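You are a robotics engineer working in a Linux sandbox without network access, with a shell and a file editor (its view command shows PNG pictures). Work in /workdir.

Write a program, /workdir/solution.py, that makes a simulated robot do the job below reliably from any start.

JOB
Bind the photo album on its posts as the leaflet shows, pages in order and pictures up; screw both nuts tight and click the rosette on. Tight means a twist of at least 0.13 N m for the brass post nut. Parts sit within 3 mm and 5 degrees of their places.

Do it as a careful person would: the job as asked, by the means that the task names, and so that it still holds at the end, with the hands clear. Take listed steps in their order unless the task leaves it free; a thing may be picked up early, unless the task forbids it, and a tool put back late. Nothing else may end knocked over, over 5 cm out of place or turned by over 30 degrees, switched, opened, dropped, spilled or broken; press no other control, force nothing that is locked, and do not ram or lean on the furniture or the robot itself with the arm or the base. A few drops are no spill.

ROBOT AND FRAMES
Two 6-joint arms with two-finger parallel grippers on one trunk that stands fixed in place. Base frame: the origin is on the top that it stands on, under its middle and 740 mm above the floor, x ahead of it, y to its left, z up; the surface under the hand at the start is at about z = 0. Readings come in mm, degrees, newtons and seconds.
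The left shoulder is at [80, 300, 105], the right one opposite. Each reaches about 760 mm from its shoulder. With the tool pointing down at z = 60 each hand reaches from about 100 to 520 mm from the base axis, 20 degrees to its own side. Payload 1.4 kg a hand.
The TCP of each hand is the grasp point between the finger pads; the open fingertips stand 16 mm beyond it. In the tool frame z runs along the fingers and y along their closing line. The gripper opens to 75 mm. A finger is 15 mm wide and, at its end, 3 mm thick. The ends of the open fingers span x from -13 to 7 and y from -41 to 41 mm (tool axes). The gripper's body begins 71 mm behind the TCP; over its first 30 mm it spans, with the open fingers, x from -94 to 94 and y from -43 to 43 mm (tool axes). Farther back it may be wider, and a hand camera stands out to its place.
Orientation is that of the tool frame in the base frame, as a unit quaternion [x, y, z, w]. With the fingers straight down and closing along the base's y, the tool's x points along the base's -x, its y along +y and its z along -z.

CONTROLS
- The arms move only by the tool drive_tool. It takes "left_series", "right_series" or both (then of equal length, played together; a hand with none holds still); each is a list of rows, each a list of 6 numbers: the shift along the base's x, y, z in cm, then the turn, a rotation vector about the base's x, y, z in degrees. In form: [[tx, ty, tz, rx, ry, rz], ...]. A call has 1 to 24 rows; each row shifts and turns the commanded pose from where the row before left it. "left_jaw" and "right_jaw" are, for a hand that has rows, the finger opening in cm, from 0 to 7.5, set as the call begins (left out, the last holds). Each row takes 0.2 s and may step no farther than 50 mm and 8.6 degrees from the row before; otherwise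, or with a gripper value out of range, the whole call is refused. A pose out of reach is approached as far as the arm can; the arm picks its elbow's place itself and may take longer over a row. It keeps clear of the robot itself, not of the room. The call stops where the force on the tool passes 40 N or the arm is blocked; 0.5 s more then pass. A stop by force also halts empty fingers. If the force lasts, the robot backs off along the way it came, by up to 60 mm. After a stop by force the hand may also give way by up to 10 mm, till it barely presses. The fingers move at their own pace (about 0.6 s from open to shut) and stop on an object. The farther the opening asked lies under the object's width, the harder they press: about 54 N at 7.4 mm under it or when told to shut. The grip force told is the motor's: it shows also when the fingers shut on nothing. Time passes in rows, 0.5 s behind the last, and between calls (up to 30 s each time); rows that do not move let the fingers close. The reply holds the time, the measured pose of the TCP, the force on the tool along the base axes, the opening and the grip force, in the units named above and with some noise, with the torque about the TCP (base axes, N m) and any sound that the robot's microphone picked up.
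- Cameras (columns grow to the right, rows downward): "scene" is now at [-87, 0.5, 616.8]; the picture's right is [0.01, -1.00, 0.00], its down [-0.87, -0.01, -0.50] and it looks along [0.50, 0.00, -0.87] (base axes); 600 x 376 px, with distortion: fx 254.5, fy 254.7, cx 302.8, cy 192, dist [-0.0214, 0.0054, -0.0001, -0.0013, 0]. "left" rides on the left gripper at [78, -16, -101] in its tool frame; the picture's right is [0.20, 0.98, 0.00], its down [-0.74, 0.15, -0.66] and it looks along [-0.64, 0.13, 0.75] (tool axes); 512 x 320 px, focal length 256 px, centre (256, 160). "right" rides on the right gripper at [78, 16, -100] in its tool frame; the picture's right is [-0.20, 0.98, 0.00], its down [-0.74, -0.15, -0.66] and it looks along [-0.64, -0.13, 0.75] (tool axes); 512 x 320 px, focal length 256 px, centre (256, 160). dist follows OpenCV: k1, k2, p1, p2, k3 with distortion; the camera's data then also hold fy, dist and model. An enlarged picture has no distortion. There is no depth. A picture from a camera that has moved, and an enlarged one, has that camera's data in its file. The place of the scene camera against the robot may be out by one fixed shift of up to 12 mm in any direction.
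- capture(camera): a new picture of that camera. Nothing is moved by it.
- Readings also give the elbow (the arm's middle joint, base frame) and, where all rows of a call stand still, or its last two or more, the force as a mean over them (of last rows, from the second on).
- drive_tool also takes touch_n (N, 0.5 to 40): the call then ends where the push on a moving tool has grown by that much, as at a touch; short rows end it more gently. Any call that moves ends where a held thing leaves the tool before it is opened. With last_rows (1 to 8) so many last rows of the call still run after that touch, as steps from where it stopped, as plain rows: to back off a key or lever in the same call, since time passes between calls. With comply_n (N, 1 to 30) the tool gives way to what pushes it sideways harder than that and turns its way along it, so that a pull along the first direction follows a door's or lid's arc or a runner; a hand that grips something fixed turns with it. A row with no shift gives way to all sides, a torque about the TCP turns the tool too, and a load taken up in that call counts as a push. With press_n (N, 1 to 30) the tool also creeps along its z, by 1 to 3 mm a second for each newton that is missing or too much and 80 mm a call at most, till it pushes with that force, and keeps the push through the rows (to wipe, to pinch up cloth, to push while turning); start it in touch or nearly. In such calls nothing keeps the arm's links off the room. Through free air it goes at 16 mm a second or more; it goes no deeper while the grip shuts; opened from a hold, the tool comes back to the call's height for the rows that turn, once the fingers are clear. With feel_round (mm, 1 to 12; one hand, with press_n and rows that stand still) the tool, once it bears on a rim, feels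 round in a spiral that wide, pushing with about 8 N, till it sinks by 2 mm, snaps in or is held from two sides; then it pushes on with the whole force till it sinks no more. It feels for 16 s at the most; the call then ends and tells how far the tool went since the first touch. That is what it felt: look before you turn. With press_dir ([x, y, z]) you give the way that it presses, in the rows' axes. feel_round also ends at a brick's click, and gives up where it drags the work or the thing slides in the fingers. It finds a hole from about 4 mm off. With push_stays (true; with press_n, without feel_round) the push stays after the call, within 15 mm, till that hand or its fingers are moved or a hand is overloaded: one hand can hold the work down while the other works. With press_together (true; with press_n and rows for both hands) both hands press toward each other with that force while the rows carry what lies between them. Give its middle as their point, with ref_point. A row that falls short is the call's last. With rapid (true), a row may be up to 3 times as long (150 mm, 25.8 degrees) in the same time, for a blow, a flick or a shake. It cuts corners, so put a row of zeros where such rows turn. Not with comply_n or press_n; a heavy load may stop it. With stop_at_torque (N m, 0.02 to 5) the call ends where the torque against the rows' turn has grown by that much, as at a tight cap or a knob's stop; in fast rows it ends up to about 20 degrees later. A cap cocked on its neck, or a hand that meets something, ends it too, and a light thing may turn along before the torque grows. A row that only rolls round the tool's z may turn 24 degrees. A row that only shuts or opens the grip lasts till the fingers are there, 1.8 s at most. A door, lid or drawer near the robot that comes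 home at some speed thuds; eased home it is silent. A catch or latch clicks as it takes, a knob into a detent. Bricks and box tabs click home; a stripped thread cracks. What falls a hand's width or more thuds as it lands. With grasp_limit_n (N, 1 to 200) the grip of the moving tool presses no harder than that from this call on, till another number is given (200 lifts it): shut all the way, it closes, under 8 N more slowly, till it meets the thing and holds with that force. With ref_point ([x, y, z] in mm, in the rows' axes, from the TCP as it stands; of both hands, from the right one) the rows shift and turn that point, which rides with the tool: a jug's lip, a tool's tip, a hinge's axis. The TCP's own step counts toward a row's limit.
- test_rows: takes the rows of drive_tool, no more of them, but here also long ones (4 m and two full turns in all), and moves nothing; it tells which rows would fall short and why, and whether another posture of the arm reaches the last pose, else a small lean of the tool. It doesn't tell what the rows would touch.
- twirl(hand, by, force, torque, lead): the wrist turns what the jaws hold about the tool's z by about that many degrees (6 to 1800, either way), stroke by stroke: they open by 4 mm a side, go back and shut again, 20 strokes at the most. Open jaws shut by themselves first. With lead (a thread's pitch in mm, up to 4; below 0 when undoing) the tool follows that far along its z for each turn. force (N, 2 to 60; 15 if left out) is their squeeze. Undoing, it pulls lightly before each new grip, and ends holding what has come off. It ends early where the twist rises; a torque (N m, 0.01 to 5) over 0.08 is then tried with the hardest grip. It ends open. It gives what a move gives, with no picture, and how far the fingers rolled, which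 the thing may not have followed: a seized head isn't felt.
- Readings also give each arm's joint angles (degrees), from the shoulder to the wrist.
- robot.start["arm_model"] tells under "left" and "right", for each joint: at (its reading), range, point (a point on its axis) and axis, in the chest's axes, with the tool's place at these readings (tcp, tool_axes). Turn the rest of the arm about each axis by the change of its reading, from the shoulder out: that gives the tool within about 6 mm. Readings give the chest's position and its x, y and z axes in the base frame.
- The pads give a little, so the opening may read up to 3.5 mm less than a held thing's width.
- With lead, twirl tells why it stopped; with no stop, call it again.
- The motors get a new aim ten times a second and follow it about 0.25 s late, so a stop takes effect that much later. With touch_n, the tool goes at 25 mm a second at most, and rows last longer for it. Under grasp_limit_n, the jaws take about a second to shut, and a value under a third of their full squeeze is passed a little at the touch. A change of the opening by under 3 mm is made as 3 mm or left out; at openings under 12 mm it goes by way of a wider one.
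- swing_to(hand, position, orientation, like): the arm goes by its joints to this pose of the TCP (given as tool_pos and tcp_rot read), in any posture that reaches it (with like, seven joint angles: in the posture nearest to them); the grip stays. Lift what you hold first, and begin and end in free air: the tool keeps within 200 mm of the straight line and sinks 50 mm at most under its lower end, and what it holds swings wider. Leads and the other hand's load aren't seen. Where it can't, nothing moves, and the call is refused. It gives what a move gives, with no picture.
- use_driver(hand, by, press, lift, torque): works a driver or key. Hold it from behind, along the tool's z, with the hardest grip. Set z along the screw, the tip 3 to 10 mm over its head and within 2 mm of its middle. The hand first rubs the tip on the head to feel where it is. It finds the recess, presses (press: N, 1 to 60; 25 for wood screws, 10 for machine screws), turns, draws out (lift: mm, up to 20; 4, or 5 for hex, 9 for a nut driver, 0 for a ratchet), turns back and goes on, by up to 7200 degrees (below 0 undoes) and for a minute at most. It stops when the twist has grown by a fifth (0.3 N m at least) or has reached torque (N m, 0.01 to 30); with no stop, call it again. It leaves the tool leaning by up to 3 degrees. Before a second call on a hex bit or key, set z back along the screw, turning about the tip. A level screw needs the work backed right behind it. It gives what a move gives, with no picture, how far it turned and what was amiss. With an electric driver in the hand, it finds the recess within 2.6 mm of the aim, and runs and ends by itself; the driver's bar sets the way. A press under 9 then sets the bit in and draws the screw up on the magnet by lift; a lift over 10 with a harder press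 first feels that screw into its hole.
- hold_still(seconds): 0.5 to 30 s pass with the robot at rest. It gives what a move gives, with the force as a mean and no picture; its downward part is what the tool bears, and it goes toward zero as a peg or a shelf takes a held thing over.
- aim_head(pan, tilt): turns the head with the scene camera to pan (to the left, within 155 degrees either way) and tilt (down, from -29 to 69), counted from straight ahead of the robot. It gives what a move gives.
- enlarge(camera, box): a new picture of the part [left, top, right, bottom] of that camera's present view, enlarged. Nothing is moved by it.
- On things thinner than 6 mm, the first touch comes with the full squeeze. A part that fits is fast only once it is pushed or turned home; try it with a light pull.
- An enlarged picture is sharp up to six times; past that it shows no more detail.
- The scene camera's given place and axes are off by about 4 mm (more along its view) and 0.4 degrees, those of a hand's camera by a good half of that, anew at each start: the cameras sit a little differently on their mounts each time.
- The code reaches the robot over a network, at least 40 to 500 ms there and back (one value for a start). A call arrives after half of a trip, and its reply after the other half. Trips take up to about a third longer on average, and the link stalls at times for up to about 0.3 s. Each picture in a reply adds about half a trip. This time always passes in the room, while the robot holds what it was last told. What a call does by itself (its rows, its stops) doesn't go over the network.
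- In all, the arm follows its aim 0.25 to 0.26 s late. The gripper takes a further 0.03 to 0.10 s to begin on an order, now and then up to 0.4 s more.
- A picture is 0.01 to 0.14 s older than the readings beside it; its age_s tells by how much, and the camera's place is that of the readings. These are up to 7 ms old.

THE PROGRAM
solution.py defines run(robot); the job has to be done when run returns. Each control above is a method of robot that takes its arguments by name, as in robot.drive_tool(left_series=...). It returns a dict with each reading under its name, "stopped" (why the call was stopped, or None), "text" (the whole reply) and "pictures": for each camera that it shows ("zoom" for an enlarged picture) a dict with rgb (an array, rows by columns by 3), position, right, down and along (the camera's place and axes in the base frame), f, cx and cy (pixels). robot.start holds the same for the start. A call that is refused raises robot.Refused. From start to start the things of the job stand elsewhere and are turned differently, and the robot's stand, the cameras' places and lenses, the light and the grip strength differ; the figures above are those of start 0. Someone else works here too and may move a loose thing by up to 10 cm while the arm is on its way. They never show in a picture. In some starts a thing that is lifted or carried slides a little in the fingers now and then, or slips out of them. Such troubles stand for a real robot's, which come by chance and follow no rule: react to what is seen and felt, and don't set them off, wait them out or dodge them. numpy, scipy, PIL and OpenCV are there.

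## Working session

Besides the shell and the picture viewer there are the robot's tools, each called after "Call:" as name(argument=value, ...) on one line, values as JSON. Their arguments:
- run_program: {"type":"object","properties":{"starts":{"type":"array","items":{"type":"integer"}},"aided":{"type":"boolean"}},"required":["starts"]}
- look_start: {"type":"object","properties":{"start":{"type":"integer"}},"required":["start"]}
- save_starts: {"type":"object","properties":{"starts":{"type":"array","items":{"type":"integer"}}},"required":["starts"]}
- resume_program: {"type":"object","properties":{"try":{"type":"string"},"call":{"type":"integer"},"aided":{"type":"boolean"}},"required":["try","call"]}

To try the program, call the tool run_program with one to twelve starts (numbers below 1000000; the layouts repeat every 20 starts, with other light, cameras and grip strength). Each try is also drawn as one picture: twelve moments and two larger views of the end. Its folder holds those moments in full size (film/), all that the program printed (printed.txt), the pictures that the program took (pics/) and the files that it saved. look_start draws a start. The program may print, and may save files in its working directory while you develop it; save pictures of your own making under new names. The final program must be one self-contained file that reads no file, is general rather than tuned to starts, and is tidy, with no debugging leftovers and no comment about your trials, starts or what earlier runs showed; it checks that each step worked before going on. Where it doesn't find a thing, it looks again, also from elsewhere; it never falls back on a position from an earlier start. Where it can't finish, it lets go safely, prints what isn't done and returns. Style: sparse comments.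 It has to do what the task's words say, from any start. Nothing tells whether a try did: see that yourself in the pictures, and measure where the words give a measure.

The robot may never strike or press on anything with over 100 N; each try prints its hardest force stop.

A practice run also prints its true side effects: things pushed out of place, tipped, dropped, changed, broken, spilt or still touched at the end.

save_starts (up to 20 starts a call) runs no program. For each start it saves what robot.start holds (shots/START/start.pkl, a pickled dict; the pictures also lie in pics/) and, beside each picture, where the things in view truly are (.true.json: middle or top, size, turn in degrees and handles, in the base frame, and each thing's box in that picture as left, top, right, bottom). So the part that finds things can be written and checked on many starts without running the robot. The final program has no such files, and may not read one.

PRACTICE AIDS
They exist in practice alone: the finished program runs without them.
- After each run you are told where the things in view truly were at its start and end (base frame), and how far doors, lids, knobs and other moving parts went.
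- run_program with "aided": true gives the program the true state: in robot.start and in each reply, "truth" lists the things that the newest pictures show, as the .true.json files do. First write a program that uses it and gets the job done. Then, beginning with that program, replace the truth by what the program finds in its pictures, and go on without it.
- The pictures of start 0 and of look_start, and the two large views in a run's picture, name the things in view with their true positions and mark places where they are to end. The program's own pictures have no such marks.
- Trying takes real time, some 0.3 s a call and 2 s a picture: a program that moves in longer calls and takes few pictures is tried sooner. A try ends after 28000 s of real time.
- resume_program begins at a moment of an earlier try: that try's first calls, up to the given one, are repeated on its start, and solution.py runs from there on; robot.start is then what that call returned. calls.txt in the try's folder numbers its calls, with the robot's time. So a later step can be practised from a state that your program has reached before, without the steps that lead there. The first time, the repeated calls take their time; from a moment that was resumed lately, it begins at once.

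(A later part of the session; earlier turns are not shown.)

```bash
cd /workdir && cat src/5_flat.py
```

```text
class Stacker(Job):
    """Threads the flat parts on the posts. The scene camera and the idle hand's camera guide each one in."""

    def seat_height(self):
        return thickness('back') + sum(thickness(t.kind) for t in self.stack)

    def place(self, kind, z):
        """The pose of a part with its holes on the posts, its underside z above that of the back cover."""
        return self.posts.T @ shift(20.0 * (kind == 'spacer'), 0, z)

    def grips(self, thing):
        """Ways to hold a flat part across its width, as (arm, tool pose in the part's frame), best first."""
        album = [self.place(thing.kind, z) for z in (POST_TOP + 16, self.seat_height() + 6)]
        floor = MAT if thing.p[2] > MAT - 3 else TABLE
        depth = np.clip(thing.p[2] - floor - 1, -0.5, 4.0)
        choices = []
        for arm in self.arms:
            for yaw in (90, -90):
                for tilt in (0, -10, -20, -28, 10, 20):
                    for offset in (0, -12, 12, -22, 22):
                        tip = carry(pointing(yaw, tilt), TIP)
                        G = shift(0, offset - tip[:, 1].mean(), -depth - tip[:, 2].min()) @ pointing(yaw, tilt)
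                        poses = [T @ G for T in [thing.T, shift(z=24) @ thing.T] + album]
                        room, q = 9.0, None
                        for T in poses:
                            q = arm.solve(T, q)
                            room = min(room, arm.room(q))
                            if room < 1:
                                break
                        if room >= 1 and self.clear_of_posts(poses[0]):
                            cost = abs(tilt) * (0.1 if tilt < 0 else 0.3) + abs(offset) * 0.2 + 2 * (yaw * arm.sign > 0)
                            choices.append((room - cost + 0.005 * arm.sign * thing.p[1], arm, G, (yaw, tilt, offset, room)))
                        if room >= 9:
                            break
        choices.sort(key=lambda c: -c[0])
        DBG.log('grips', thing.kind, [(c[1].side, c[3]) for c in choices[:1]])  #dbg
        return [c[1:3] for c in choices]

    def clear_of_posts(self, T):
        for piece in gripper(75) + [CAMERA]:
            points = carry(inv(self.posts.T) @ T, piece)
            if points[:, 2].min() < POST_TOP + 4:
                hull = cv2.convexHull(points[:, :2].astype(np.float32))
                if max(cv2.pointPolygonTest(hull, tuple(at), True) for at in POSTS) > -6 and piece[:, 2].max() < -50:
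                    return False
        return True

    def lookout(self, arm):
        """A pose from which an arm's camera has the posts in sight from its own side."""
        middle = carry(self.posts.T, (20, 0, POST_TOP - 10))
        for azimuth, elevation, distance in ((110, 25, 400), (120, 23, 400), (125, 22, 380), (125, 22, 350), (135, 21, 350), (130, 21, 320)):
            T = arm.aimed(middle, arm.sign * azimuth, elevation, distance)
            if arm.room(arm.solve(T)) > 3:
                return T
        raise Trouble(f'the {arm.side} hand cannot watch the posts')

    def watch(self, arm):
        T = self.lookout(arm)
        if apart(arm.T, T)[0] > 20:
            arm.travel(T, 75)
            arm.rest()
            self.locate(arm, arm.look())

    def make_way(self, arm, point):
        """Keeps the idle arm clear of work at a point: at its lookout if that is far enough, else folded away."""
        if np.linalg.norm((self.lookout(arm)[:3, 3] - point)[:2]) > 300:
            self.watch(arm)
        else:
            arm.park()

    def stereo(self, holder, points):
        watcher = self.other(holder)
        views = [self.head.look(points), watcher.look(points, 6)]
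        views[1].camera = self.eye
        for view in views:
            holder.mask(view)
        return views

    def sight_posts(self, holder):
        """Ties the watching camera to the scene camera by what both see of the album."""
        watcher = self.other(holder)
        self.eye = Thing('camera', watcher.T @ watcher.seat())
        top = self.stack[-1] if self.stack else self.back
        views = self.stereo(holder, carry(self.posts.T, block((-32, 32), (-80, 80), (top.p[2] - MAT, POST_TOP + 10))))
        for view in views:
            for nut in self.fitted:
                view.hide(nut.points(), 2)
        Fit(views, [top, self.posts], {self.eye: spread(3, 0.3), top: spread((1, 1, 1), 0.3), self.posts: spread((1, 1, 0.005), (0.005, 0.005, 0.5))}, (4, 2))
        fit = Fit(views, [top, self.posts], {self.eye: spread(2, 0.1), top: spread(2, 1), self.posts: spread((1, 1, 0.005), (0.005, 0.005, 0.5))}, (1.5, 1, 1))
        DBG.log('posts', self.posts.p, heading(self.posts.T), [fit.count(self.posts, v) for v in views], 'top', between(self.place(top.kind, 0), top.T) * DEG, [fit.count(top, v) for v in views])  #dbg
        return all(fit.holds(top, view, 80, 0.4) if top.kind == 'cover' else fit.holds(self.posts, view, 12, 0.4) for view in views)

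    def refind(self, arm, thing):
        """Looks at a loose flat part with the hand's camera; false if it is no longer there."""
        view = arm.look()
        self.locate(arm, view, thing)
        was = thing.T
        fit = Fit([view], [thing], {thing: spread((3, 3, 1), (0.3, 0.3, 2))}, (6, 3, 1.5, 1))
        DBG.log('refind', thing.kind, between(was, thing.T) * DEG, fit.count())  #dbg
        return fit.holds(hits=60, share=0.5)

    def pick(self, thing, arm, G):
        width = 2 * half_width(thing.kind)
        opening = min(75, width + 24)
        high = self.posts.p[2] + POST_TOP + 16
        self.make_way(self.other(arm), thing.p)
        arm.travel(arm.within_reach(shift(z=high - thing.p[2]) @ thing.T @ G), opening)
        if not self.refind(arm, thing):
            raise Trouble('the part has moved')
        arm.move(shift(z=18) @ thing.T @ G)
        if not self.refind(arm, thing):
            raise Trouble('the part has moved')
        arm.move(thing.T @ G, pace=8, within=1.2)
        DBG.log('at grip', between(thing.T @ G, arm.T) * DEG, arm.force)  #dbg
        arm.jaw(0, grasp_limit_n=40)
        DBG.log('gripped', arm.gap, between(thing.T @ G, arm.T) * DEG, arm.force)  #dbg
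        if not -5 < arm.gap - width < 2:
            raise Trouble('the grip missed')
        self.loose.remove(thing)
        self.hold = inv(arm.T) @ thing.T
        arm.slide(np.r_[0, 0, 20, 0, 0, 0], pace=10)
        arm.move(arm.within_reach(shift(z=high - thing.p[2]) @ thing.T @ G), pace=20)

    def in_hand(self, arm, thing):
        view = arm.look()
        thing.T = arm.T @ self.hold
        fit = Fit([view], [thing], {thing: spread(3, 3)}, (6, 3, 1.5, 1))
        DBG.log('in hand', between(arm.T @ self.hold, thing.T) * DEG, fit.count(), arm.gap)  #dbg
        self.hold = inv(arm.T) @ thing.T
        return fit.holds(hits=50, share=0.5)

    def track(self, arm, thing, rough=False):
        """Measures the held part with both watching cameras."""
        for _ in range(3):
            thing.T = arm.T @ self.hold
            views = self.stereo(arm, around(thing, 8))
            fit = Fit(views, [thing], {thing: spread(3, 2)}, (5, 2.5, 1.2, 1) if rough else (2.5, 1.2, 1))
            DBG.log('   track', between(arm.T @ self.hold, thing.T) * DEG, [fit.count(thing, v) for v in views], 'sd', np.sqrt(np.diag(fit.covariance(thing))) * DEG)  #dbg
            if all(fit.holds(thing, view, 30, 0.4) for view in views):
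                self.hold = inv(arm.T) @ thing.T
                return
            arm.rest()
            rough = True
        raise Trouble('the held part is not seen')

    def misses(self, thing):
        """Each hole's place against its post's tip."""
        local = carry(inv(self.posts.T) @ thing.T, np.c_[holes(thing.kind), np.zeros(2)])
        return local - np.c_[POSTS, [POST_TOP] * 2]

    def step(self, arm, thing, goal):
        return between(arm.T, goal @ inv(thing.T) @ arm.T)

    def engage(self, arm, thing):
        """Lines the holes up just over the tips and lowers the part in short, measured steps."""
        landings = 0
        for i in range(16):
            miss = self.misses(thing)
            off, z = np.linalg.norm(miss[:, :2], axis=1), miss[:, 2]
            DBG.log('miss', miss.ravel(), lean(thing.T), arm.force)  #dbg
            if z.max() < -3.5:
                return True
            if off.max() < (1.0 + 0.03 * i if z.max() > -1 else 1.3) and z.max() < 4.5 and np.ptp(z) < 3:
                height, gain = min(z.mean(), 1) - 4.5, 0.6
            else:
                landings += z.min() < 0
                height, gain = 2.0, 1.0 if off.max() > 2 else 0.8
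            if landings > 2:
                break
            d = self.step(arm, thing, self.place(thing.kind, POST_TOP + height))
            arm.slide(d * [gain, gain, 1, 1, 1, gain], pace=3 if abs(d[2]) < 8 else 6)
            self.track(arm, thing)
        return False

    def thread(self, thing, arm):
        arm.move(arm.within_reach(shift(y=150 * arm.sign) @ self.place(thing.kind, POST_TOP + 16) @ inv(self.hold)), pace=30)
        self.watch(self.other(arm))
        self.in_hand(arm, thing)
        if not self.sight_posts(arm):
            raise Trouble('the posts are not in sight')
        arm.move(self.place(thing.kind, POST_TOP + 16) @ inv(self.hold), pace=25)
        self.track(arm, thing, True)
        if not self.engage(arm, thing):
            raise Trouble('not threaded')
        tips = carry(inv(self.posts.T) @ arm.T, TIP)[:, 2].min() - carry(inv(self.posts.T), thing.p)[2]
        z = self.seat_height() + 4 * (thing.kind == 'spacer') + 2 - tips
        for _ in range(6):
            height = POST_TOP + self.misses(thing)[:, 2].mean()
            if height < z + 2:
                break
            d = self.step(arm, thing, self.place(thing.kind, max(z, height - 15)))
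            arm.slide(d * [0.8, 0.8, 1, 0.7, 0.7, 0.5], pace=5)
            self.track(arm, thing, True)
            DBG.log('low', z - POST_TOP, self.misses(thing).ravel(), lean(thing.T), arm.force)  #dbg
        arm.jaw(min(75, 2 * half_width(thing.kind) + 16))
        arm.move(shift(z=POST_TOP + 18 - z) @ arm.T)
        thing.T = self.place(thing.kind, self.seat_height())
        self.stack.append(thing)

    def add(self, kind):
        best = None
        for thing in sorted((t for t in self.loose if t.kind == kind), key=lambda t: t.p[0]):
            ways = self.grips(thing)
            if ways:
                arm, G = ways[0]
                self.pick(thing, arm, G)
                self.thread(thing, arm)
                return
        raise Trouble('no way to grip')

    def work(self):
        if self.back is None:
            self.survey()
            for arm in self.arms:
                self.calibrate(arm)
        while len(self.stack) < len(LEAFLET):
            DBG.save(self)  #dbg
            self.add(LEAFLET[len(self.stack)])
        DBG.save(self)  #dbg
```

```bash
cd /workdir && cat src/6_round.py src/7_fit.py
```

```text
HOVER = 98.0
STEEPEST = 38.0


def hover(T):
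    return shift(z=HOVER - T[2, 3]) @ T


class Handler(Stacker):
    """Finds the nuts and the rosette, and regrips them on the mat till they sit upright in the fingers."""

    def leans(self, kind, point):
        """The angles that a round part can rest at: any at the mat's edge or next to something, else only a few."""
        ring = np.array(point) + lathe([(4, 0), (9, 0), (14, 0)], n=12)
        if np.ptp(self.heights_of_fixtures(ring)) > 1:
            return range(20, 170, 14)
        return (48, 90) if kind == 'nut' else (90,)

    def heights_of_fixtures(self, points):
        rounds, self.rounds = self.rounds, []
        plan, self.rounds = self.heights(), rounds
        return plan[tuple(self.cells(points).T)]

    def screen(self, view, point=None):
        """Hides the album and the flat parts in a view; with a point, only those nearer than that."""
        for thing in self.loose + self.stack + self.fitted:
            if point is None or np.linalg.norm(thing.p - view.camera.p) < np.linalg.norm(point - view.camera.p):
                view.hide(thing.points(), 1)
        return view

    def note_rounds(self, view, kinds, closer):
        """Adds the round parts that show in a view; `closer` gives an enlarged view of a point."""
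        corners = carry(self.board, block((-340, 200), (-300, 300), (0,)))
        for kind in kinds:
            for point in spot_round(view, kind, *list(zip(corners.min(0), corners.max(0)))[:2]):
                x, y, _ = carry(inv(self.board), point)
                if x < BOARD[0][1] and abs(y) < 300 and all(np.linalg.norm((middle(t) - point)[:2]) > 16 for t in self.rounds):
                    near = self.screen(closer(point + block(*[(-32, 32)] * 3)), point)
                    thing = read_round(kind, [near], point, self.leans(kind, point))
                    if thing is not None:
                        thing.views = [near]
                        self.rounds.append(self.grounded(thing, near))

    def grounded(self, thing, view):
        """Slides a part along the line of sight till it rests on the mat or the table."""
        floor = MAT if self.inside_mat(middle(thing)) > (-5 if lean(thing.T) % 180 < 5 else 8) else TABLE
        ray = middle(thing) - view.camera.p
        low = carry(thing.T, lathe([(RADIUS[thing.kind], 0)]))[:, 2].min() if thing.kind == 'rosette' else np.inf
        thing.T = shift(*ray * (floor - min(low, thing.points()[:, 2].min())) / ray[2]) @ thing.T
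        return thing

    def lacking(self):
        have = [t.kind for t in self.rounds + self.fitted]
        return [kind for kind, count in (('nut', 2), ('rosette', 1)) if have.count(kind) < count]

    def scan(self):
        """Looks for the missing round parts with the scene camera."""
        for xs, ys in ((a, b) for a in ((-340, -60), (-100, 210)) for b in ((-300, 20), (-20, 300))):
            if self.lacking():
                view = self.screen(self.head.look(carry(self.board, block(xs, ys, (14,)))))
                self.note_rounds(view, self.lacking(), self.head.look)

    def search(self, kind):
        """A round part of that kind: a known one, else one found with the arms folded away or by a hand's camera."""
        def known():
            return next((t for t in self.rounds if t.kind == kind), None)

        for degrees in (20, 80):
            if known() is None:
                for arm in self.arms:
                    arm.park(degrees)
                self.scan()
        for arm in sorted(self.arms, key=lambda a: np.linalg.norm(a.pivots[0] - self.posts.p)):
            poses = [shift(*arm.pivots[0, :2], 150) @ spin(z=arm.sign * a) @ shift(x=230) @ pointing(0, 35) for a in (50, 0, -50, -100)]
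            poses += [arm.within_reach(self.board @ shift(x, arm.sign * y, 140) @ pointing(-arm.sign * 45, 0)) for x, y in ((30, 0), (40, 160))]
            for T in poses:
                if known() is None and arm.room(arm.solve(T)) > 1:
                    self.other(arm).park()
                    arm.travel(T, 75)
                    self.note_rounds(self.screen(arm.look()), [kind], arm.look)
        if known() is None:
            raise Trouble(f'no {kind} is to be seen')
        return known()

    def grip_pose(self, thing, yaw, tilt):
        """The tool pose that has the finger pads on a round part's rim, the tips just off the floor."""
        R, w, centre = pointing(yaw, tilt), abs(tilt) / 45, middle(thing)
        corner = min(carry(R, TIP), key=lambda c: c[2])
        anchor = carry(R, (-1.5, 0, FINGERTIP)) * (1 - w) + corner * w
        height = max(centre[2] - 6 - w, thing.points()[:, 2].min() + (2.5 if thing.kind == 'nut' else 0.5))
        return shift(*(centre - anchor)[:2], height - corner[2]) @ R

    def righting(self, axis, tilt):
        """The tilt at which to set down a part with this axis in the tool's frame, and how many grips then remain."""
        def outcome(t):
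            angle = np.degrees(np.arccos(np.clip(carry(pointing(0, t), axis)[2], -1, 1)))
            left = 1 + angle / 40 if angle < 24 else 2 + abs(angle - 90) / 40 if 72 < angle < 108 else 3 if angle > 172 else 9
            return left + abs(t) / 400, t

        return min(outcome(t) for t in np.r_[tilt, np.linspace(-STEEPEST, STEEPEST, 39)])

    def set_down_pose(self, thing, arm, T, tilt, upright, user):
        """Where on the bare mat an arm that grips a part at T can set it down at a tilt, and go on from there."""
        plan, hand, hold = self.heights(thing), skin(2 * RADIUS[thing.kind] + 16), inv(T) @ thing.T
        choices = []
        for spot in carry(self.board, block((-125, -90), (-100, -50, 0, 50, 100), (MAT,))):
            if plan[tuple(self.cells(spot + lathe([(0, 0), (14, 0), (28, 0)], n=12)).T)].max() > MAT + 1:
                continue
            if user.room(user.solve(shift(*spot[:2], 40) @ pointing(np.degrees(user.facing(spot)[0] * user.axes[0, 2])))) < 3:
                continue
            for yaw in range(-120, 121, 30):
                poses = []
                for t in (tilt,) if upright else (tilt, -STEEPEST, STEEPEST):
                    held = Thing(thing.kind, pointing(yaw, t) @ hold)
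                    low = min(held.points()[:, 2].min() - 2 * (thing.kind == 'rosette'), carry(pointing(yaw, t), TIP)[:, 2].min() - 1.5)
                    poses.append(shift(*(spot - middle(held))[:2], MAT - low) @ pointing(yaw, t))
                if min(self.clearance(plan, P, hand) for P in poses) > 0:
                    room = min(arm.room(arm.solve(Q)) for P in poses for Q in (P, hover(P)))
                    choices.append((min(room, 15) + min(np.linalg.norm((spot - arm.pivots[0])[:2]), 300) / 30 - 99 * (room < 2), poses))
        for score, poses in sorted(choices, key=lambda c: -c[0])[:6]:
            if score > 0 and arm.allows([hover(poses[0]), poses[0]] + [Q for P in poses[1:] for Q in (hover(P), P)]):
                return poses[0]
        return None

    def ways(self, thing, user):
        """Grips on a round part, best first, as (arm, yaw, tilt, rise, tilt to set it down at or None, ends upright)."""
        axis, plan, hand = thing.T[:3, 2], self.heights(thing), skin(2 * RADIUS[thing.kind] + 16)
        if abs(axis[2]) < 0.99:
            yaws = np.degrees(np.arctan2(axis[1], axis[0])) + np.array([0, 180])
        else:
            yaws = np.arange(0, 360, 15) if thing.kind == 'nut' else heading(thing.T) + np.arange(15, 360, 30)
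        choices = []
        for yaw in yaws:
            for tilt in (0, -12, 12, -22, 22, -30, 30, -STEEPEST, STEEPEST):
                T = self.grip_pose(thing, yaw, tilt)
                rise = max(0, 0.5 - self.clearance(plan, T, hand))
                if rise > (3.5 if thing.kind == 'nut' or axis[2] < 0.99 else 1):
                    continue
                left, after = self.righting(axis @ T[:3, :3], tilt)
                for arm in self.arms:
                    room = arm.room(arm.solve(T))
                    room = min(room, arm.room(arm.solve(hover(T)))) if room > 1 else room
                    final = arm is user and tilt == 0 and axis[2] > 0.999 and rise < 1.5
                    cost = (0 if final else left) + rise / 8 + abs(tilt) / 150 - min(room, 20) / 50
                    if room > 1:
                        choices.append((cost, (arm, yaw, tilt, rise, None if final else after, left < 1.9)))
        return [way for _, way in sorted(choices, key=lambda c: c[0])]

    def plan_round(self, thing, user):
        """The best of those grips that the robot's own body leaves room for, with the pose to set the part down at."""
        ways, refused = self.ways(thing, user), []
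        for arm, yaw, tilt, rise, after, upright in ways:
            if len(refused) > 60 or any(a is arm and t == tilt and abs(y - yaw) < 20 for a, y, t in refused):
                continue
            T = shift(z=rise) @ self.grip_pose(thing, yaw, tilt)
            self.other(arm).park()
            if arm.allows([hover(T), shift(z=25) @ T, T]):
                down = None if after is None else self.set_down_pose(thing, arm, T, after, upright, user)
                DBG.log('plan', thing.kind, middle(thing), thing.T[:3, 2], arm.side, yaw, tilt, rise, after, len(refused), down is None or (down[:3, 3], heading(down) + 180))  #dbg
                if after is None or down is not None:
                    return arm, yaw, tilt, rise, down
            refused.append((arm, yaw, tilt))
        raise Trouble(f'the {thing.kind} cannot be gripped where it lies')

    def look_again(self, arm, thing):
        """Measures a round part with a hand's camera; false if it lies otherwise than thought, or is gone."""
        was, axis = middle(thing), thing.T[:3, 2]
        view = self.screen(arm.look(was + block(*[(-36, 36)] * 3)), was)
        spots = spot_round(view, thing.kind, was[0] + np.array([-14, 14]), was[1] + np.array([-14, 14]), was[2])
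        spot = min(spots, key=lambda p: np.linalg.norm(p - was), default=was)
        if np.linalg.norm(spot - was) > 12:
            thing.views = []
        found = read_round(thing.kind, thing.views[-3:] + [view], spot, self.leans(thing.kind, spot))
        if found is None:
            self.rounds.remove(thing)
            return False
        thing.T, thing.views = found.T, thing.views + [view]
        return thing.T[:3, 2] @ axis > 0.98 and np.linalg.norm(middle(thing) - was) < 14

    def holds(self, arm, thing):
        """Checks by the opening and the hand's camera that a round part is in the fingers, and notes where."""
        thing.T = arm.T @ self.hold
        view = arm.look(middle(thing) + block(*[(-30, 30)] * 3))
        fit = Fit([view], [thing], {thing: spread(2, 2)}, (4, 2, 1))
        DBG.log('holds', arm.gap, carry(inv(arm.T), middle(thing)), between(arm.T @ self.hold, thing.T) * DEG, fit.count())  #dbg
        self.hold = inv(arm.T) @ thing.T
        return abs(arm.gap + 1 - 2 * RADIUS[thing.kind]) < 4 and fit.holds(hits=8, share=0.25)

    def let_go(self, arm, thing):
        arm.jaw(2 * RADIUS[thing.kind] + 14)
        arm.rest()
        arm.move(hover(arm.T))

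    def fetch(self, kind, user):
        """Ends with a nut or the rosette upright in the fingers of that arm, clear of everything."""
        for _ in range(14):
            thing = self.search(kind)
            arm, yaw, tilt, rise, down = self.plan_round(thing, user)

            def grip():
                return shift(z=rise) @ self.grip_pose(thing, yaw, tilt)

            arm.travel(hover(grip()), 75)
            if tilt > -25 and not self.look_again(arm, thing):
                continue
            arm.move(shift(z=24) @ grip(), jaw=2 * RADIUS[kind] + 16, pace=20)
            if not self.look_again(arm, thing):
                arm.move(hover(arm.T))
                continue
            arm.move(shift(z=8) @ grip(), pace=8)
            arm.move(grip(), pace=4, within=1.0)
            DBG.log('at grip', between(grip(), arm.T) * DEG, arm.force)  #dbg
            arm.jaw(0, grasp_limit_n=40)
            self.rounds.remove(thing)
            self.hold = inv(arm.T) @ thing.T
            self.hold = shift(y=-carry(self.hold, (0, 0, 9))[1]) @ self.hold
            if abs(arm.gap + 1 - 2 * RADIUS[kind]) > 4:
                self.let_go(arm, thing)
                continue
            arm.slide(np.r_[0, 0, 20, 0, 0, 0], pace=10)
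            arm.move(hover(arm.T), pace=20)
            if not self.holds(arm, thing):
                continue
            if down is None:
                return thing
            arm.travel(hover(down))
            self.locate(arm, arm.look())
            arm.move(shift(z=14) @ down, pace=20)
            arm.move(shift(z=6) @ down, pace=4)
            arm.slide(np.r_[0, 0, down[2, 3] - 1.5 - arm.T[2, 3], 0, 0, 0], pace=2, touch_n=10)
            DBG.log('set down', between(down, arm.T) * DEG, arm.force)  #dbg
            thing.T = arm.T @ self.hold
            self.let_go(arm, thing)
            arm.park()
            self.note_rounds(self.screen(self.head.look(middle(thing) + block((-70, 70), (-70, 70), (0,)))), [kind], self.head.look)
            self.rounds.sort(key=lambda t: np.linalg.norm(t.p - thing.p))
        raise Trouble(f'the {kind} was not got into the fingers')


SNUG, TIGHT, FIRM = 0.1, 0.13, 0.28


class Binder(Handler):
    """Screws the nuts down and clicks the rosette on. Places 0 and 1 are the posts, place 2 is the stud."""

    def target(self, k):
        if k < 2:
            return carry(self.posts.T, (*POSTS[k], POST_TOP))
        return carry(self.stack[-1].T, (*STUD, thickness('cover') + STUD_HEIGHT))

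    def over(self, k, yaw, height):
        """The upright tool pose that has the held part's underside that high over a post or the stud."""
        R = pointing(yaw)
        return shift(*(self.target(k) + height * UP - carry(R, self.hold[:3, 3]))) @ R

    def anchor(self, arm, others=()):
        """Corrects a hand's pose by its own view of the cover; gives the view, or None."""
        cover = self.stack[-1]
        view = arm.look(np.vstack([around(cover, 3), carry(arm.T, block((-25, 25), (-25, 25), (0, 25)))]))
        fit = Fit([view], [cover, *others], {view.camera: spread((3, 3, 2), 0.3)}, (5, 2, 1, 1))
        DBG.log('   anchor', between(arm.T @ arm.seat(), view.camera.T) * DEG, fit.count())  #dbg
        if not fit.holds(hits=50, share=0.4):
            return None
        arm.fix = view.camera.T @ inv(arm.T @ arm.seat()) @ arm.fix
        return view

    def from_side(self, arm, points):
        view = self.other(arm).look(points, 6)
        view.camera = self.eye
        arm.mask(view)
        return view

    def track_round(self, arm, thing, k):
        """Measures the held part against the album with both hands' cameras."""
        for reach in (2.5, 4, 6):
            own, point = self.anchor(arm), self.target(k)
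            thing.T = arm.T @ self.hold
            if own is not None:
                side = self.from_side(arm, np.vstack([around(thing, 12), point]))
                side.hide(point + lathe([(3, 0), (3, -12)], n=8), 1)
                fit = Fit([own, side], [thing], {thing: spread(2, 2)}, (reach, 2, 1, 1))
                DBG.log('   track', between(arm.T @ self.hold, thing.T) * DEG, fit.count(thing, own), fit.count(thing, side), 'in hand', carry(inv(arm.T), middle(thing)), 'miss', thing.p - point, 'lean', lean(thing.T), arm.force)  #dbg
                if all(fit.holds(thing, view, 8, 0.25) for view in (own, side)):
                    self.hold = inv(arm.T) @ thing.T
                    return thing.p - point
            arm.rest()
        raise Trouble(f'the {thing.kind} is not seen in the fingers')

    def put_on(self, arm, thing, k, depth):
        """Lines the held part up over a post or the stud and slides it on that far."""
        yaw = max((-105, -90, -120, -135, -75), key=lambda a: min(4, *(arm.room(arm.solve(self.over(k, a, h))) for h in (0, 16))))
        arm.travel(arm.within_reach(hover(shift(y=170 * arm.sign) @ self.over(2, yaw, 0))))
        self.watch(self.other(arm))
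        if not self.sight_posts(arm):
            raise Trouble('the posts are not in sight')
        arm.travel(hover(self.over(k, yaw, 0)))
        pushes = 0
        for i in range(24):
            miss = self.track_round(arm, thing, k)
            if miss[2] < -depth:
                return
            if miss[2] < 4 and np.linalg.norm(miss[:2]) < (0.7 + 0.04 * i if miss[2] > -1.5 else 2) and pushes < 4:
                pushes, gain, height = pushes + 1, 0.5, min(miss[2], 1) - 3.5
            else:
                pushes, gain, height = 0, 0.8, 2.5
            arm.slide(between(arm.T, self.over(k, yaw, height)) * [gain, gain, 1, 1, 1, 0], pace=4)
        raise Trouble(f'the {thing.kind} does not go on')

    def at_post(self, arm, k, yaw):
        """The tool pose that has the pads on a nut on post k, leaning outward if the arm's reach asks for that."""
        top = self.target(k)
        across = np.cross(unit((top - arm.pivots[0]) * [1, 1, 0]), UP)
        for angle in np.radians(np.arange(0, 10, 0.5)):
            T = pose(top, turn(across * angle)) @ pointing(yaw) @ shift(2, 0, -11.5)
            if arm.room(arm.solve(T)) > 2.5:
                break
        return T

    def arc(self, arm, k, end, step):
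        start = end + (heading(arm.T) - end) % 360 - 180
        start -= 360 * round((start - self.yaw_to(arm, k)) / 360)
        return [self.at_post(arm, k, yaw) for yaw in np.linspace(start, end, int(abs(end - start) / step) + 2)]

    def yaw_to(self, arm, k):
        return np.degrees(arm.facing(self.target(k))[0] * arm.axes[0, 2])

    def depth(self, arm, thing, k):
        """How far a part's underside is below the tip of its post or stud; 0 if it isn't seen there."""
        tip = self.target(k)
        view = self.from_side(arm, tip + block(*[(-25, 25)] * 3))
        thing.T = shift(*(tip - thing.p)[:2]) @ thing.T
        play, across = spread((0.3, 0.3, 3), 0.2), unit(np.cross(UP, tip - view.camera.p))
        play[:3, :3] += 4 * np.outer(across, across)
        fit = Fit([view], [thing], {thing: play}, (5, 2, 1))
        DBG.log('depth', thing.p - tip, fit.count(), DBG.truth(self.robot, thing.kind))  #dbg
        return (tip[2] - thing.p[2]) * fit.holds(hits=15, share=0.2)

    def regrip(self, arm, nut, k, yaw, squeeze, look=False):
        arm.trace(self.arc(arm, k, yaw, 23), rapid=True)
        for _ in range(2):
            if look:
                self.anchor(arm, [nut])
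            if apart(arm.T, self.at_post(arm, k, yaw))[0] > 1.5:
                arm.move(self.at_post(arm, k, yaw), within=1.5)
            arm.jaw(0, grasp_limit_n=squeeze)
            DBG.log('regrip', between(self.at_post(arm, k, yaw), arm.T) * DEG, arm.gap, arm.force)  #dbg
            if abs(arm.gap + 1 - 2 * RADIUS['nut']) < 3:
                return
            arm.jaw(40)
            look = True
        raise Trouble('the fingers do not find the nut on its post')

    def wind(self, arm, k, yaw, torque, drop):
        """Turns the gripped nut clockwise to that yaw or till the twist reaches the torque, and lets go."""
        fast = torque <= SNUG
        poses = self.arc(arm, k, yaw, 15 if fast else 3)
        poses = [shift(z=-drop * i / len(poses)) @ T for i, T in enumerate(poses)]
        stop = arm.trace(poses, catch_up=False, rapid=fast, stop_at_torque=torque)['stopped'] or ''
        DBG.log('wind', torque, stop[:60], heading(arm.T) % 360 - 180, between(poses[-1], arm.T)[:3], arm.gap, arm.force, arm.twist)  #dbg
        arm.jaw(40)
        return stop

    def tighten(self, arm, nut, k):
        """Short pulls under the hardest grip, till two of them meet the torque. A weak grip slips before FIRM."""
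        ahead, met = self.yaw_to(arm, k), 0
        for torque in (FIRM,) * 5 + (TIGHT + 0.05,) * 3:
            self.regrip(arm, nut, k, ahead + 70, 200, True)
            met += 'torque' in self.wind(arm, k, ahead + 40, torque, 0)
            if met == 2:
                return True
        return False

    def screw(self, arm, nut, k):
        """Runs a nut down in long strokes under a light grip and tightens it."""
        ahead, drop = self.yaw_to(arm, k), 1.0
        arm.jaw(40)
        for stroke in range(32):
            self.regrip(arm, nut, k, ahead + 95, 25, stroke == 0)
            if self.wind(arm, k, ahead - 95, SNUG, drop) and self.tighten(arm, nut, k):
                break
            if stroke % 3 == 2:
                drop = 3.0 if 0 < self.depth(arm, nut, k) < 7 else 1.0
        else:
            raise Trouble('a nut does not come tight')
        arm.move(arm.within_reach(shift(z=24) @ arm.T))
        if self.depth(arm, nut, k) < 9:
            raise Trouble('a nut is tight but not down on the cover')
        self.fitted.append(nut)
```

```bash
cd /workdir && cat src/2_vision.py
```

```text
# Colours as (log red/green, log blue/green), relative to the grey mat.
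HUES = dict(blue=(-0.36, 0.37), yellow=(0.19, -0.78), pink=(0.6, 0.25), green=(-0.48, -0.43), orange=(0.54, -0.6),
            cover=(-0.5, 0.03), back=(-0.5, 0.03), spacer=(0.27, -0.39), posts=(0.26, -0.8), nut=(0.28, -0.95),
            rosette=(1.05, 0.05))
RADIUS = dict(nut=10.4, rosette=13.8)
PAGES = ('blue', 'yellow', 'pink', 'green', 'orange')
PHOTO = ((-25, 9), (-67, 67))
LABELS = [((-18, 0), (22, 66)), ((-18, 0), (-66, -22))]


def half_width(kind):
    return 8.0 if kind == 'spacer' else 28.0


def thickness(kind):
    return dict(spacer=4.0, cover=4.0, back=5.0, nut=14.0, rosette=12.0).get(kind, 3.0)


def holes(kind):
    return POSTS - [20.0 * (kind == 'spacer'), 0]


def shapes(kind):
    """Convex pieces whose outlines show in a picture: the 'body', an 'inlay' of other colour, or a 'hole'."""
    if kind == 'posts':
        tip = [(2.4, POST_TOP - 10), (2.4, POST_TOP - 1.5), (1.4, POST_TOP)]
        return [('tip', lathe(tip, at, 16)) for at in POSTS]
    if kind == 'nut':
        return [('body', lathe([(10.25, 5), (10.25, 13.2), (9.5, 14)])), ('body', lathe([(6, 0), (6, 5)])), ('hole', lathe([(2.7, 14)], n=16))]
    if kind == 'rosette':
        return [('body', lathe([(14.1, 2), (14.1, 9), (11, 12)], n=12))]
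    w, t = half_width(kind), thickness(kind)
    out = [('body', block((-w, w), (-75, 75), (0, t)))]
    if kind != 'back':
        out += [('hole', lathe([(3.1, t)], at, 24)) for at in holes(kind)]
    if kind in PAGES:
        out.append(('inlay', block(*PHOTO, (t, t + 4))))
    if kind == 'cover':
        out += [('inlay', block(*label, (t,))) for label in LABELS]
    return out


def chroma(rgb):
    log = np.log(np.maximum(rgb, 0) + 6)
    return np.stack([log[..., 0] - log[..., 1], log[..., 2] - log[..., 1]], -1)


def likeness(colours, hue, pale=1.0):
    """0 to 1: how well chroma values fit a hue, with more room in saturation than in tint."""
    size = np.linalg.norm(hue)
    along = colours @ hue / size ** 2
    across = colours @ np.array([-hue[1], hue[0]]) / size / (0.05 + 0.2 * size)
    return np.clip((along / pale - 0.35) / 0.35, 0, 1) * np.clip((2.1 - along) / 0.5, 0, 1) * np.exp(-0.5 * across ** 2)


class Thing:
    def __init__(self, kind, T):
        self.kind, self.T = kind, T
        self.shapes = shapes(kind) if kind in HUES else []
        self.views = []

    @property
    def p(self):
        return self.T[:3, 3]

    def points(self):
        return carry(self.T, np.vstack([points for _, points in self.shapes]))


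class View:
    """A picture. Its camera is a Thing that several views may share."""

    def __init__(self, picture, camera, cast):
        self.rgb = picture['rgb'].astype(np.float32)
        self.f, self.centre = picture['f'], np.array([picture['cx'], picture['cy']], float)
        self.camera, self.cast = camera, cast
        self.size = np.array(self.rgb.shape[1::-1])
        self.clear = np.ones(self.rgb.shape[:2], np.float32)

    def project(self, points):
        q = (points - self.camera.p) @ self.camera.T[:3, :3]
        return q[..., :2] / np.maximum(q[..., 2:], 1) * self.f + self.centre - 0.5, q[..., 2]

    def on_plane(self, uv, z):
        ray = self.camera.T[:3, :3] @ np.r_[(np.asarray(uv) + 0.5 - self.centre) / self.f, 1]
        return self.camera.p + ray * (z - self.camera.p[2]) / min(ray[2], -1e-3)

    def sample(self, image, uv):
        grid = uv.reshape(len(uv), -1, 2).astype(np.float32)
        return cv2.remap(image, grid, None, cv2.INTER_LINEAR).reshape(uv.shape[:-1] + image.shape[2:])

    def sees(self, points):
        uv, depth = self.project(np.atleast_2d(points))
        return (self.sample(self.clear, uv) > 0.99) & (depth > 15)

    def hide(self, points, margin=3):
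        uv, depth = self.project(points)
        if depth.max() > 10:
            hull = cv2.convexHull(np.clip(uv, -8000, 8000).round().astype(np.int32))
            cv2.fillConvexPoly(self.clear, hull, 0)
            cv2.polylines(self.clear, [hull], True, 0, 2 * margin)

    def colours(self, rgb):
        return chroma(rgb) - self.cast

    def backdrop(self, kind, centre):
        """How pale a round part may be taken to be, given what surrounds it; its sides mirror that."""
        uv = self.project(centre + carry(pose(R=self.camera.T[:3, :3]), lathe([(RADIUS[kind] + 8, 0)])))[0]
        hue = np.array(HUES[kind])
        along = self.colours(self.sample(self.rgb, uv)) @ hue / (hue @ hue)
        return 0.42 + 1.8 * np.clip(np.percentile(along, 75), 0, 0.3)

    def plan(self, xs, ys, z):
        """The picture laid flat on a level plane (rows along x, columns along y), and where it is valid."""
        uv, depth = self.project(np.stack([*np.meshgrid(xs, ys, indexing='ij'), np.full((len(xs), len(ys)), z)], -1))
        return self.sample(self.rgb, uv), self.sample(self.clear, uv) * (depth > 15)

    def outline(self, points, step):
        """Points along the outline of a convex piece, their outward normals in the picture, and their segments."""
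        uv, depth = self.project(points)
        if depth.min() < 5 or (uv.max(0) < 0).any() or (uv.min(0) > self.size).any():
            return None
        a = cv2.convexHull(uv.astype(np.float32), returnPoints=False)[:, 0]
        b = np.roll(a, -1)
        length = np.linalg.norm(uv[b] - uv[a], axis=1) + 1e-9
        ends = np.cumsum(length)
        step = np.clip(ends[-1] / 20, 1.0, step)
        s = np.arange(step / 2, ends[-1], max(step, ends[-1] / 600))
        k = np.searchsorted(ends, s)
        t = 1 - (ends[k] - s) / length[k]
        if len(points) <= 8:
            straight = np.minimum(t, 1 - t) * length[k] > 2
            k, t = k[straight], t[straight]
        a, b = a[k], b[k]
        t = t * depth[a] / (t * depth[a] + (1 - t) * depth[b])
        normal = unit(uv[b] - uv[a]) @ np.array([[0, -1], [1, 0]])
        normal *= np.sign(((uv[a] - uv.mean(0)) * normal).sum(1))[:, None]
        return points[a] + (points[b] - points[a]) * t[:, None], normal, a, b


class Edges:
    """Where the outlines of one thing are found in one view."""

    def __init__(self, view, thing, reach):
        self.view, self.thing = view, thing
        hue, rows, self.tried, self.holes = np.array(HUES[thing.kind]), [np.zeros((0, 8))], 0, []
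        self.pales = (0.42, 1.1) if thing.kind in RADIUS else (1.0,) if thing.kind == 'posts' else (self.sheen(hue),)
        for role, local in thing.shapes:
            points = carry(thing.T, local)
            found = view.outline(points, 4.0)
            if found is None or (role in ('hole', 'inlay') and (view.camera.p - thing.p) @ thing.T[:3, 2] < 0):
                continue
            X, normal, a, b = found
            low = np.maximum(local[a, 2], local[b, 2]) < local[:, 2].min() + 0.01
            low &= np.ptp(local[:, 2]) > 0
            keep = view.sees(X) & ~(low & (role == 'tip')) if len(X) else np.zeros(0, bool)
            if keep.sum() < 4:
                continue
            X, normal, low = X[keep], normal[keep] * (1 if role in ('body', 'tip') else -1), low[keep]
            uv, depth = view.project(X)
            span = min(reach, 3.0) if role == 'hole' else reach
            offset, good = self.search(uv, normal, np.clip(span * view.f / np.median(depth), 2, 40), hue, role)
            weight = np.where(low, 0.3, 1.0) * dict(tip=2.0, hole=1.5).get(role, 1.0)
            rows.append(np.c_[carry(inv(thing.T), X), uv + normal * offset[:, None], normal, weight][good])
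            self.tried += len(X)
            if role == 'hole':
                self.holes.append(good.mean())
        rows = np.vstack(rows)
        self.local, self.uv, self.normal, self.weight = rows[:, :3], rows[:, 3:5], rows[:, 5:7], rows[:, 7]

    def sheen(self, hue):
        """How much of its saturation a flat part's top keeps; seen at a slant it pales."""
        w = half_width(self.thing.kind)
        X = carry(self.thing.T, block((w - 12, w - 8, w - 4), np.linspace(-70, 70, 15), (thickness(self.thing.kind),)))
        X = X[self.view.sees(X)]
        if len(X) < 6:
            return 1.0
        colours = self.view.colours(self.view.sample(self.view.rgb, self.view.project(X)[0]))
        return float(np.clip(np.percentile(colours @ hue, 35) / (hue @ hue), 0.3, 1))

    def search(self, uv, normal, span, hue, role):
        view = self.view
        s = np.arange(-np.ceil(span) - 3, np.ceil(span) + 3.1, 0.5)
        tangent = normal[:, ::-1] * [1, -1]
        grid = (uv[:, None, None] + normal[:, None, None] * s[:, None, None]
                + tangent[:, None, None] * np.array([-1.0, 0, 1])[:, None])
        rgb, clear = view.sample(view.rgb, grid).mean(2), view.sample(view.clear, grid).min(2) > 0.99
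        like = np.mean([likeness(view.colours(rgb), hue, pale) for pale in self.pales], 0)
        if role == 'hole':
            light = np.log(rgb.sum(2) + 18)
            like = like * np.exp(-0.5 * ((light - np.median(light[:, :4])) / 0.14) ** 2)
        inner, outer = (rgb[:, 1:-11] + rgb[:, 3:-9]) / 2, (rgb[:, 9:-3] + rgb[:, 11:-1]) / 2
        step = (like[:, 1:-11] + like[:, 3:-9] - like[:, 9:-3] - like[:, 11:-1]) / 2 * (clear[:, 1:-11] & clear[:, 11:-1])
        change, s = rgb[:, 5:-7] - rgb[:, 7:-5], s[6:-6]
        slope = np.maximum((change * unit(inner - outer)).sum(2), 0)
        best = (np.maximum(step, 0) ** 2 * np.sqrt(slope) * np.exp(-0.5 * (s / span) ** 2)).argmax(1)
        each = np.arange(len(uv))
        slope = np.maximum((change * unit(inner - outer)[each, best][:, None]).sum(2), 0) ** 2
        offset = s[best]
        for _ in range(2):
            w = slope * np.exp(-0.5 * (s - offset[:, None]) ** 2 / 1.2 ** 2) + 1e-12
            offset = (w * s).sum(1) / w.sum(1)
        return offset, (step[each, best] > 0.35) & (np.abs(offset - s[best]) < 2)

    def misfit(self):
        """Distances in pixels, their slopes against a shift of the points, the points, and pixels per mm."""
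        view = self.view
        X = carry(self.thing.T, self.local)
        uv, depth = view.project(X)
        flat = (uv + 0.5 - view.centre) / view.f
        slope = np.c_[self.normal, -(self.normal * flat).sum(1)] @ view.camera.T[:3, :3].T * (view.f / depth)[:, None]
        return ((uv - self.uv) * self.normal).sum(1), slope, X, view.f / depth

    def hits(self):
        r, _, _, scale = self.misfit()
        return int((np.abs(r) < np.maximum(1.0, 0.6 * scale)).sum())


class Fit:
    """Moves the free things (cameras or parts, each with a prior covariance) till the outlines match the views."""

    def __init__(self, views, things, free, reaches=(4, 2, 1, 1)):
        self.slot = {thing: slice(6 * i, 6 * i + 6) for i, thing in enumerate(free)}
        first = {thing: thing.T.copy() for thing in free}
        for reach in reaches:
            self.edges = [Edges(view, thing, reach) for view in views for thing in things]
            for _ in range(4):
                H, g = np.zeros((6 * len(free),) * 2), np.zeros(6 * len(free))
                for thing, k in self.slot.items():
                    H[k, k] = np.linalg.inv(free[thing])
                    g[k] = H[k, k] @ between(first[thing], thing.T)
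                for edges in self.edges:
                    if len(edges.uv) < 4:
                        continue
                    r, slope, X, scale = edges.misfit()
                    J = np.zeros((len(r), len(g)))
                    for thing, sign in ((edges.thing, 1), (edges.view.camera, -1)):
                        if thing in self.slot:
                            J[:, self.slot[thing]] = sign * np.c_[slope, np.cross(X - thing.p, slope)]
                    soft = np.maximum(0.5, 0.25 * reach * scale)
                    w = edges.weight / (1 + (r / soft) ** 2) / (1 + soft ** 2) * 0.8
                    H += J.T @ (J * w[:, None])
                    g += J.T @ (w * r)
                d = -np.linalg.solve(H, g) if free else g
                for thing, k in self.slot.items():
                    thing.T = nudge(thing.T, d[k])
        self.cov = np.linalg.inv(H) if free else H
        DBG.fit(self, views, things)  #dbg

    def covariance(self, thing):
        return self.cov[self.slot[thing], self.slot[thing]]

    def count(self, thing=None, view=None):
        """How many outline points were found where they belong, and which share that is of those in sight."""
        chosen = [e for e in self.edges if thing in (None, e.thing) and view in (None, e.view)]
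        hits = sum(e.hits() for e in chosen)
        return hits, hits / max(1, sum(e.tried for e in chosen))

    def holds(self, thing=None, view=None, hits=30, share=0.5):
        n, part = self.count(thing, view)
        return n >= hits and part >= share


def stencil(kind, yaw, mm):
    """Weights that add up a flat part's colour where it belongs and take it off around it and on its inlays."""
    k = np.arange(-86, 86.1, mm)
    x, y = np.moveaxis(np.stack(np.meshgrid(k, k, indexing='ij'), -1) @ spin(z=yaw)[:2, :2], -1, 0)
    w = half_width(kind)
    body = (np.abs(x) < w) & (np.abs(y) < 75)
    rim = (np.abs(x) < w + 9) & (np.abs(y) < 84) & ~((np.abs(x) < w + 3) & (np.abs(y) < 78))
    inlay = np.zeros_like(body)
    for xs, ys in [PHOTO] if kind in PAGES else LABELS if kind == 'cover' else []:
        inlay |= (x > xs[0]) & (x < xs[1]) & (y > ys[0]) & (y < ys[1])
    body &= ~inlay
    return (body / body.sum() - rim / rim.sum() - 0.7 * inlay / max(1, inlay.sum())).astype(np.float32)


def spot_flat(view, kind, xs, ys, z, most, mm=2.0):
    """Rough poses of flat parts of one kind within a region, best first."""
    xs, ys = np.arange(xs[0] - 90, xs[1] + 90, mm), np.arange(ys[0] - 90, ys[1] + 90, mm)
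    rgb, clear = view.plan(xs, ys, z + thickness(kind))
    like = (likeness(view.colours(rgb), np.array(HUES[kind])) * clear).astype(np.float32)
    yaws = np.arange(-84, 96, 6) if kind in ('spacer', 'back') else np.arange(-174, 186, 6)
    best, which = np.full(like.shape, -1.0, np.float32), np.zeros(like.shape)
    for yaw in yaws:
        score = cv2.filter2D(like, -1, stencil(kind, yaw, mm), borderType=cv2.BORDER_CONSTANT)
        which[score > best] = yaw
        best = np.maximum(best, score)
    edge = int(88 / mm)
    best[:edge], best[-edge:], best[:, :edge], best[:, -edge:] = -1, -1, -1, -1
    X, Y = np.meshgrid(xs, ys, indexing='ij')
    found = []
    while len(found) < most and best.max() > 0.2:
        i = np.unravel_index(best.argmax(), best.shape)
        T = shift(X[i], Y[i], z) @ spin(z=which[i])
        found.append(Thing(kind, T))
        local = np.abs(np.stack([X - X[i], Y - Y[i]], -1) @ T[:2, :2])
        best[(local[..., 0] < 1.6 * half_width(kind)) & (local[..., 1] < 100)] = -1
    return found


def spot_round(view, kind, xs, ys, z=14.0):
    """Rough middles of the nuts or rosettes within a region, best first."""
    xs, ys, r = np.arange(xs[0] - 20, xs[1] + 20.0), np.arange(ys[0] - 20, ys[1] + 20.0), RADIUS[kind]
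    rgb, clear = view.plan(xs, ys, z)
    like = likeness(view.colours(cv2.GaussianBlur(rgb, (0, 0), 1)), np.array(HUES[kind]), 1.1 if kind == 'nut' else 0.85) * clear
    out = np.hypot(*np.mgrid[-25:26, -25:26])
    disc, ring = out < r - 1, (out > r + 6) & (out < r + 10)
    score = cv2.filter2D(like.astype(np.float32), -1, disc / disc.sum() - 1.5 * ring / ring.sum(), borderType=cv2.BORDER_CONSTANT)
    found = []
    while score.max() > 0.4 and len(found) < 8:
        i, j = np.unravel_index(score.argmax(), score.shape)
        found.append(np.array([xs[i], ys[j], z]))
        cv2.circle(score, (int(j), int(i)), int(1.8 * r), 0, -1)
    return found


def middle(thing):
    return carry(thing.T, (0, 0, 9.5 if thing.kind == 'nut' else 6))


def round_part(kind, centre, axis):
    side = unit(np.cross(axis, (0.01, 1, 0.02)))
    thing = Thing(kind, pose(R=np.c_[side, np.cross(axis, side), axis]))
    thing.T = shift(*(centre - middle(thing))) @ thing.T
    return thing


class Patch:
    """The bit of a view round a nut or rosette, at 3 pixels a mm, to try silhouettes on."""

    def __init__(self, view, kind, centre):
        self.view = view
        self.uv, depth = view.project(centre)
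        self.scale = 3 * depth / view.f
        grid = self.uv + np.stack(np.mgrid[-90:91, -90:91][::-1], -1) / self.scale
        self.rgb = view.sample(cv2.GaussianBlur(view.rgb, (0, 0), 0.6), grid)
        self.clear = view.sample(view.clear, grid)
        self.like = ((likeness(view.colours(self.rgb), np.array(HUES[kind]), view.backdrop(kind, centre)) - 0.5) * self.clear).astype(np.float32)

    def pixels(self, points):
        return (self.view.project(points)[0] - self.uv) * self.scale + 90

    def match(self, thing, play):
        """Area in square mm that speaks for a pose, when its silhouette may shift by some mm; and that shift."""
        mask, n = np.zeros((181, 181), np.float32), int(3 * play)
        for _, points in thing.shapes:
            cv2.fillConvexPoly(mask, cv2.convexHull((16 * self.pixels(carry(thing.T, points))).astype(np.int32)), 1, shift=4)
        score = cv2.matchTemplate(self.like, mask[n:181 - n, n:181 - n], cv2.TM_CCORR)
        return score.max() / 9, (np.array(cv2.minMaxLoc(score)[3]) - n) / 3

    def shows_top(self, thing):
        """Above 0 if the face seen is the top: a nut's is plain round a sharp hole, the rosette's has no hole."""
        light = np.log(self.rgb.sum(2) + 18)
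        picture = cv2.GaussianBlur(np.dstack([light, chroma(self.rgb)[..., 1]]), (0, 0), 1.3)
        edge = np.sqrt(sum((g ** 2).sum(2) for g in np.gradient(picture, axis=(0, 1))))
        offset = 3 * self.match(thing, 3)[1]

        def mean(image, radii):
            ring = carry(thing.T, lathe([(r, thickness(thing.kind)) for r in radii]))
            return self.view.sample(image.astype(np.float32), offset + self.pixels(ring)).mean()

        if thing.kind == 'rosette':
            return 5 * (mean(light, (0.5, 1, 1.5)) - mean(light, (5, 6))) + 1.5
        face = mean(edge, (5, 6, 7, 8))
        return np.log(mean(edge, (2.2, 2.6, 3)) / face * 0.015 / face)


def axis_of(patches, kind, centre, leans):
    """The axis of a round part that explains its silhouettes: upright or at one of the leans, either way round."""
    def score(axis):
        return sum(patch.match(round_part(kind, centre, axis), 8)[0] for patch in patches)

    def leaning(angle, azimuth):
        return (spin(z=azimuth) @ spin(y=angle))[:3, 2]

    angle, azimuth = max(((a, b) for a in leans for b in range(0, 360, 15)), key=lambda k: score(leaning(*k)))
    play = (-6, 0, 6) if len(leans) > 3 else (0,)
    axis = max((leaning(angle + a, azimuth + b) for a in play for b in range(-9, 10, 3)), key=score)
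    DBG.log('   axis', axis, score(axis), score(UP))  #dbg
    if max(score(UP), score(-UP)) > score(axis) - (0.02 if len(leans) > 3 else 0.04) * abs(score(axis)) / len(patches) ** 0.7:
        axis = UP
    evidence = (score(axis) - score(-axis)) / 4 / len(patches) * (kind == 'nut')
    for patch in patches:
        facing = unit(patch.view.camera.p - centre) @ axis
        if abs(facing) > 0.6:
            evidence += np.sign(facing) * np.clip(patch.shows_top(round_part(kind, centre, np.sign(facing) * axis)), -2, 2) / len(patches)
    DBG.log('   evidence', evidence)  #dbg
    return axis if evidence >= 0 else -axis


def read_round(kind, views, centre, leans):
    """The pose of a nut or rosette, its axis from all the views and its place from the last; None if it isn't one."""
    for _ in range(2):
        patches = [Patch(view, kind, centre) for view in views]
        thing = round_part(kind, centre, axis_of(patches, kind, centre, leans))
        thing.T = max((thing.T @ spin(z=a) for a in range(0, 30, 3)), key=lambda T: patches[-1].match(Thing(kind, T), 8)[0])
        fit = Fit(views[-1:], [thing], {thing: spread(5, 0.1)}, (5, 2.5, 1.2, 1))
        centre = middle(thing)
    area = patches[-1].match(thing, 2)[0]
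    DBG.log('   round', kind, centre, thing.T[:3, 2], fit.count(), area)  #dbg
    return thing if fit.holds(hits=10, share=0.3) and area > 0.55 * RADIUS[kind] ** 2 else None


def swing_camera(view, things, degrees):
    """Coarse search for the turn of a camera that lays the things' colours on their models."""
    colours = view.colours(cv2.GaussianBlur(view.rgb, (0, 0), 1))
    a = np.radians(np.arange(-degrees, degrees + 0.1, 0.7))
    turns = view.camera.T[:3, :3] @ Rotation.from_rotvec(block(a, a, a[::3])).as_matrix()
    score = np.zeros(len(turns))
    for thing in things:
        if thing.kind in LEAFLET + ['back']:
            like = (likeness(colours, np.array(HUES[thing.kind])) * view.clear).astype(np.float32)
            like, w, ys = cv2.GaussianBlur(like, (0, 0), 1.5), half_width(thing.kind), np.linspace(-70, 70, 8)
            for xs, along, weight in (((3 - w, w - 4), ys, 1), ((-w - 7, w + 7), ys, -0.8), ((0,), (-71, 71), 2), ((0,), (-83, 83), -2)):
                q = np.einsum('nj,kji->kni', carry(thing.T, block(xs, along, (3,))) - view.camera.p, turns)
                score += weight * view.sample(like, q[..., :2] / np.maximum(q[..., 2:], 1) * view.f + view.centre).sum(1)
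    view.camera.T = pose(view.camera.p, turns[score.argmax()])


def picture_pose(picture):
    axes = np.array([picture['right'], picture['down'], picture['along']]).T
    return pose(picture['position'], Rotation.from_matrix(axes).as_matrix())


def frame(T, f, centre, size, points, most=6.0):
    """The box to enlarge so that it holds the points."""
    q = carry(inv(T), points)
    uv = q[:, :2] / np.maximum(q[:, 2:], 10) * f + centre
    low, high = np.clip(uv.min(0), 0, size), np.clip(uv.max(0), 0, size)
    half = size / 2 * np.clip(((high - low) / size).max(), 1 / most, 0.9)
    middle = np.clip((low + high) / 2, half, size - half)
    return [int(round(v)) for v in (*(middle - half), *(middle + half))]


class Head:
    """The scene camera. Once aimed it stays put, so one corrected pose serves for all its pictures."""

    def __init__(self, robot):
        self.robot, self.cast = robot, np.zeros(2)

    def aim(self, pan, tilt):
        self.robot.aim_head(pan=pan, tilt=tilt)
        self.robot.hold_still(seconds=0.5)
        picture = self.robot.capture(camera='scene')['pictures']['scene']
        self.camera = Thing('camera', picture_pose(picture))
        self.lens = picture['f'], np.array([picture['cx'], picture['cy']]), np.array(picture['rgb'].shape[1::-1])

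    def look(self, points):
        box = frame(self.camera.T, *self.lens, points)
        return View(self.robot.enlarge(camera='scene', box=box)['pictures']['zoom'], self.camera, self.cast)


def colour_cast(view, xs, ys):
    """Chroma of the grey mat, taken as the commonest nearly neutral colour in a region."""
    rgb, clear = view.plan(np.arange(*xs, 4.0), np.arange(*ys, 4.0), MAT)
    rgb = rgb[(clear > 0.99) & (rgb.mean(-1) > 60) & (rgb.max(-1) < 245)]
    colours, cast = chroma(rgb), np.zeros(2)
    for width in (0.15, 0.1, 0.06):
        near = np.linalg.norm(colours - cast, axis=1) < width
        if near.sum() > 50:
            cast = np.median(colours[near], axis=0)
    return cast
```

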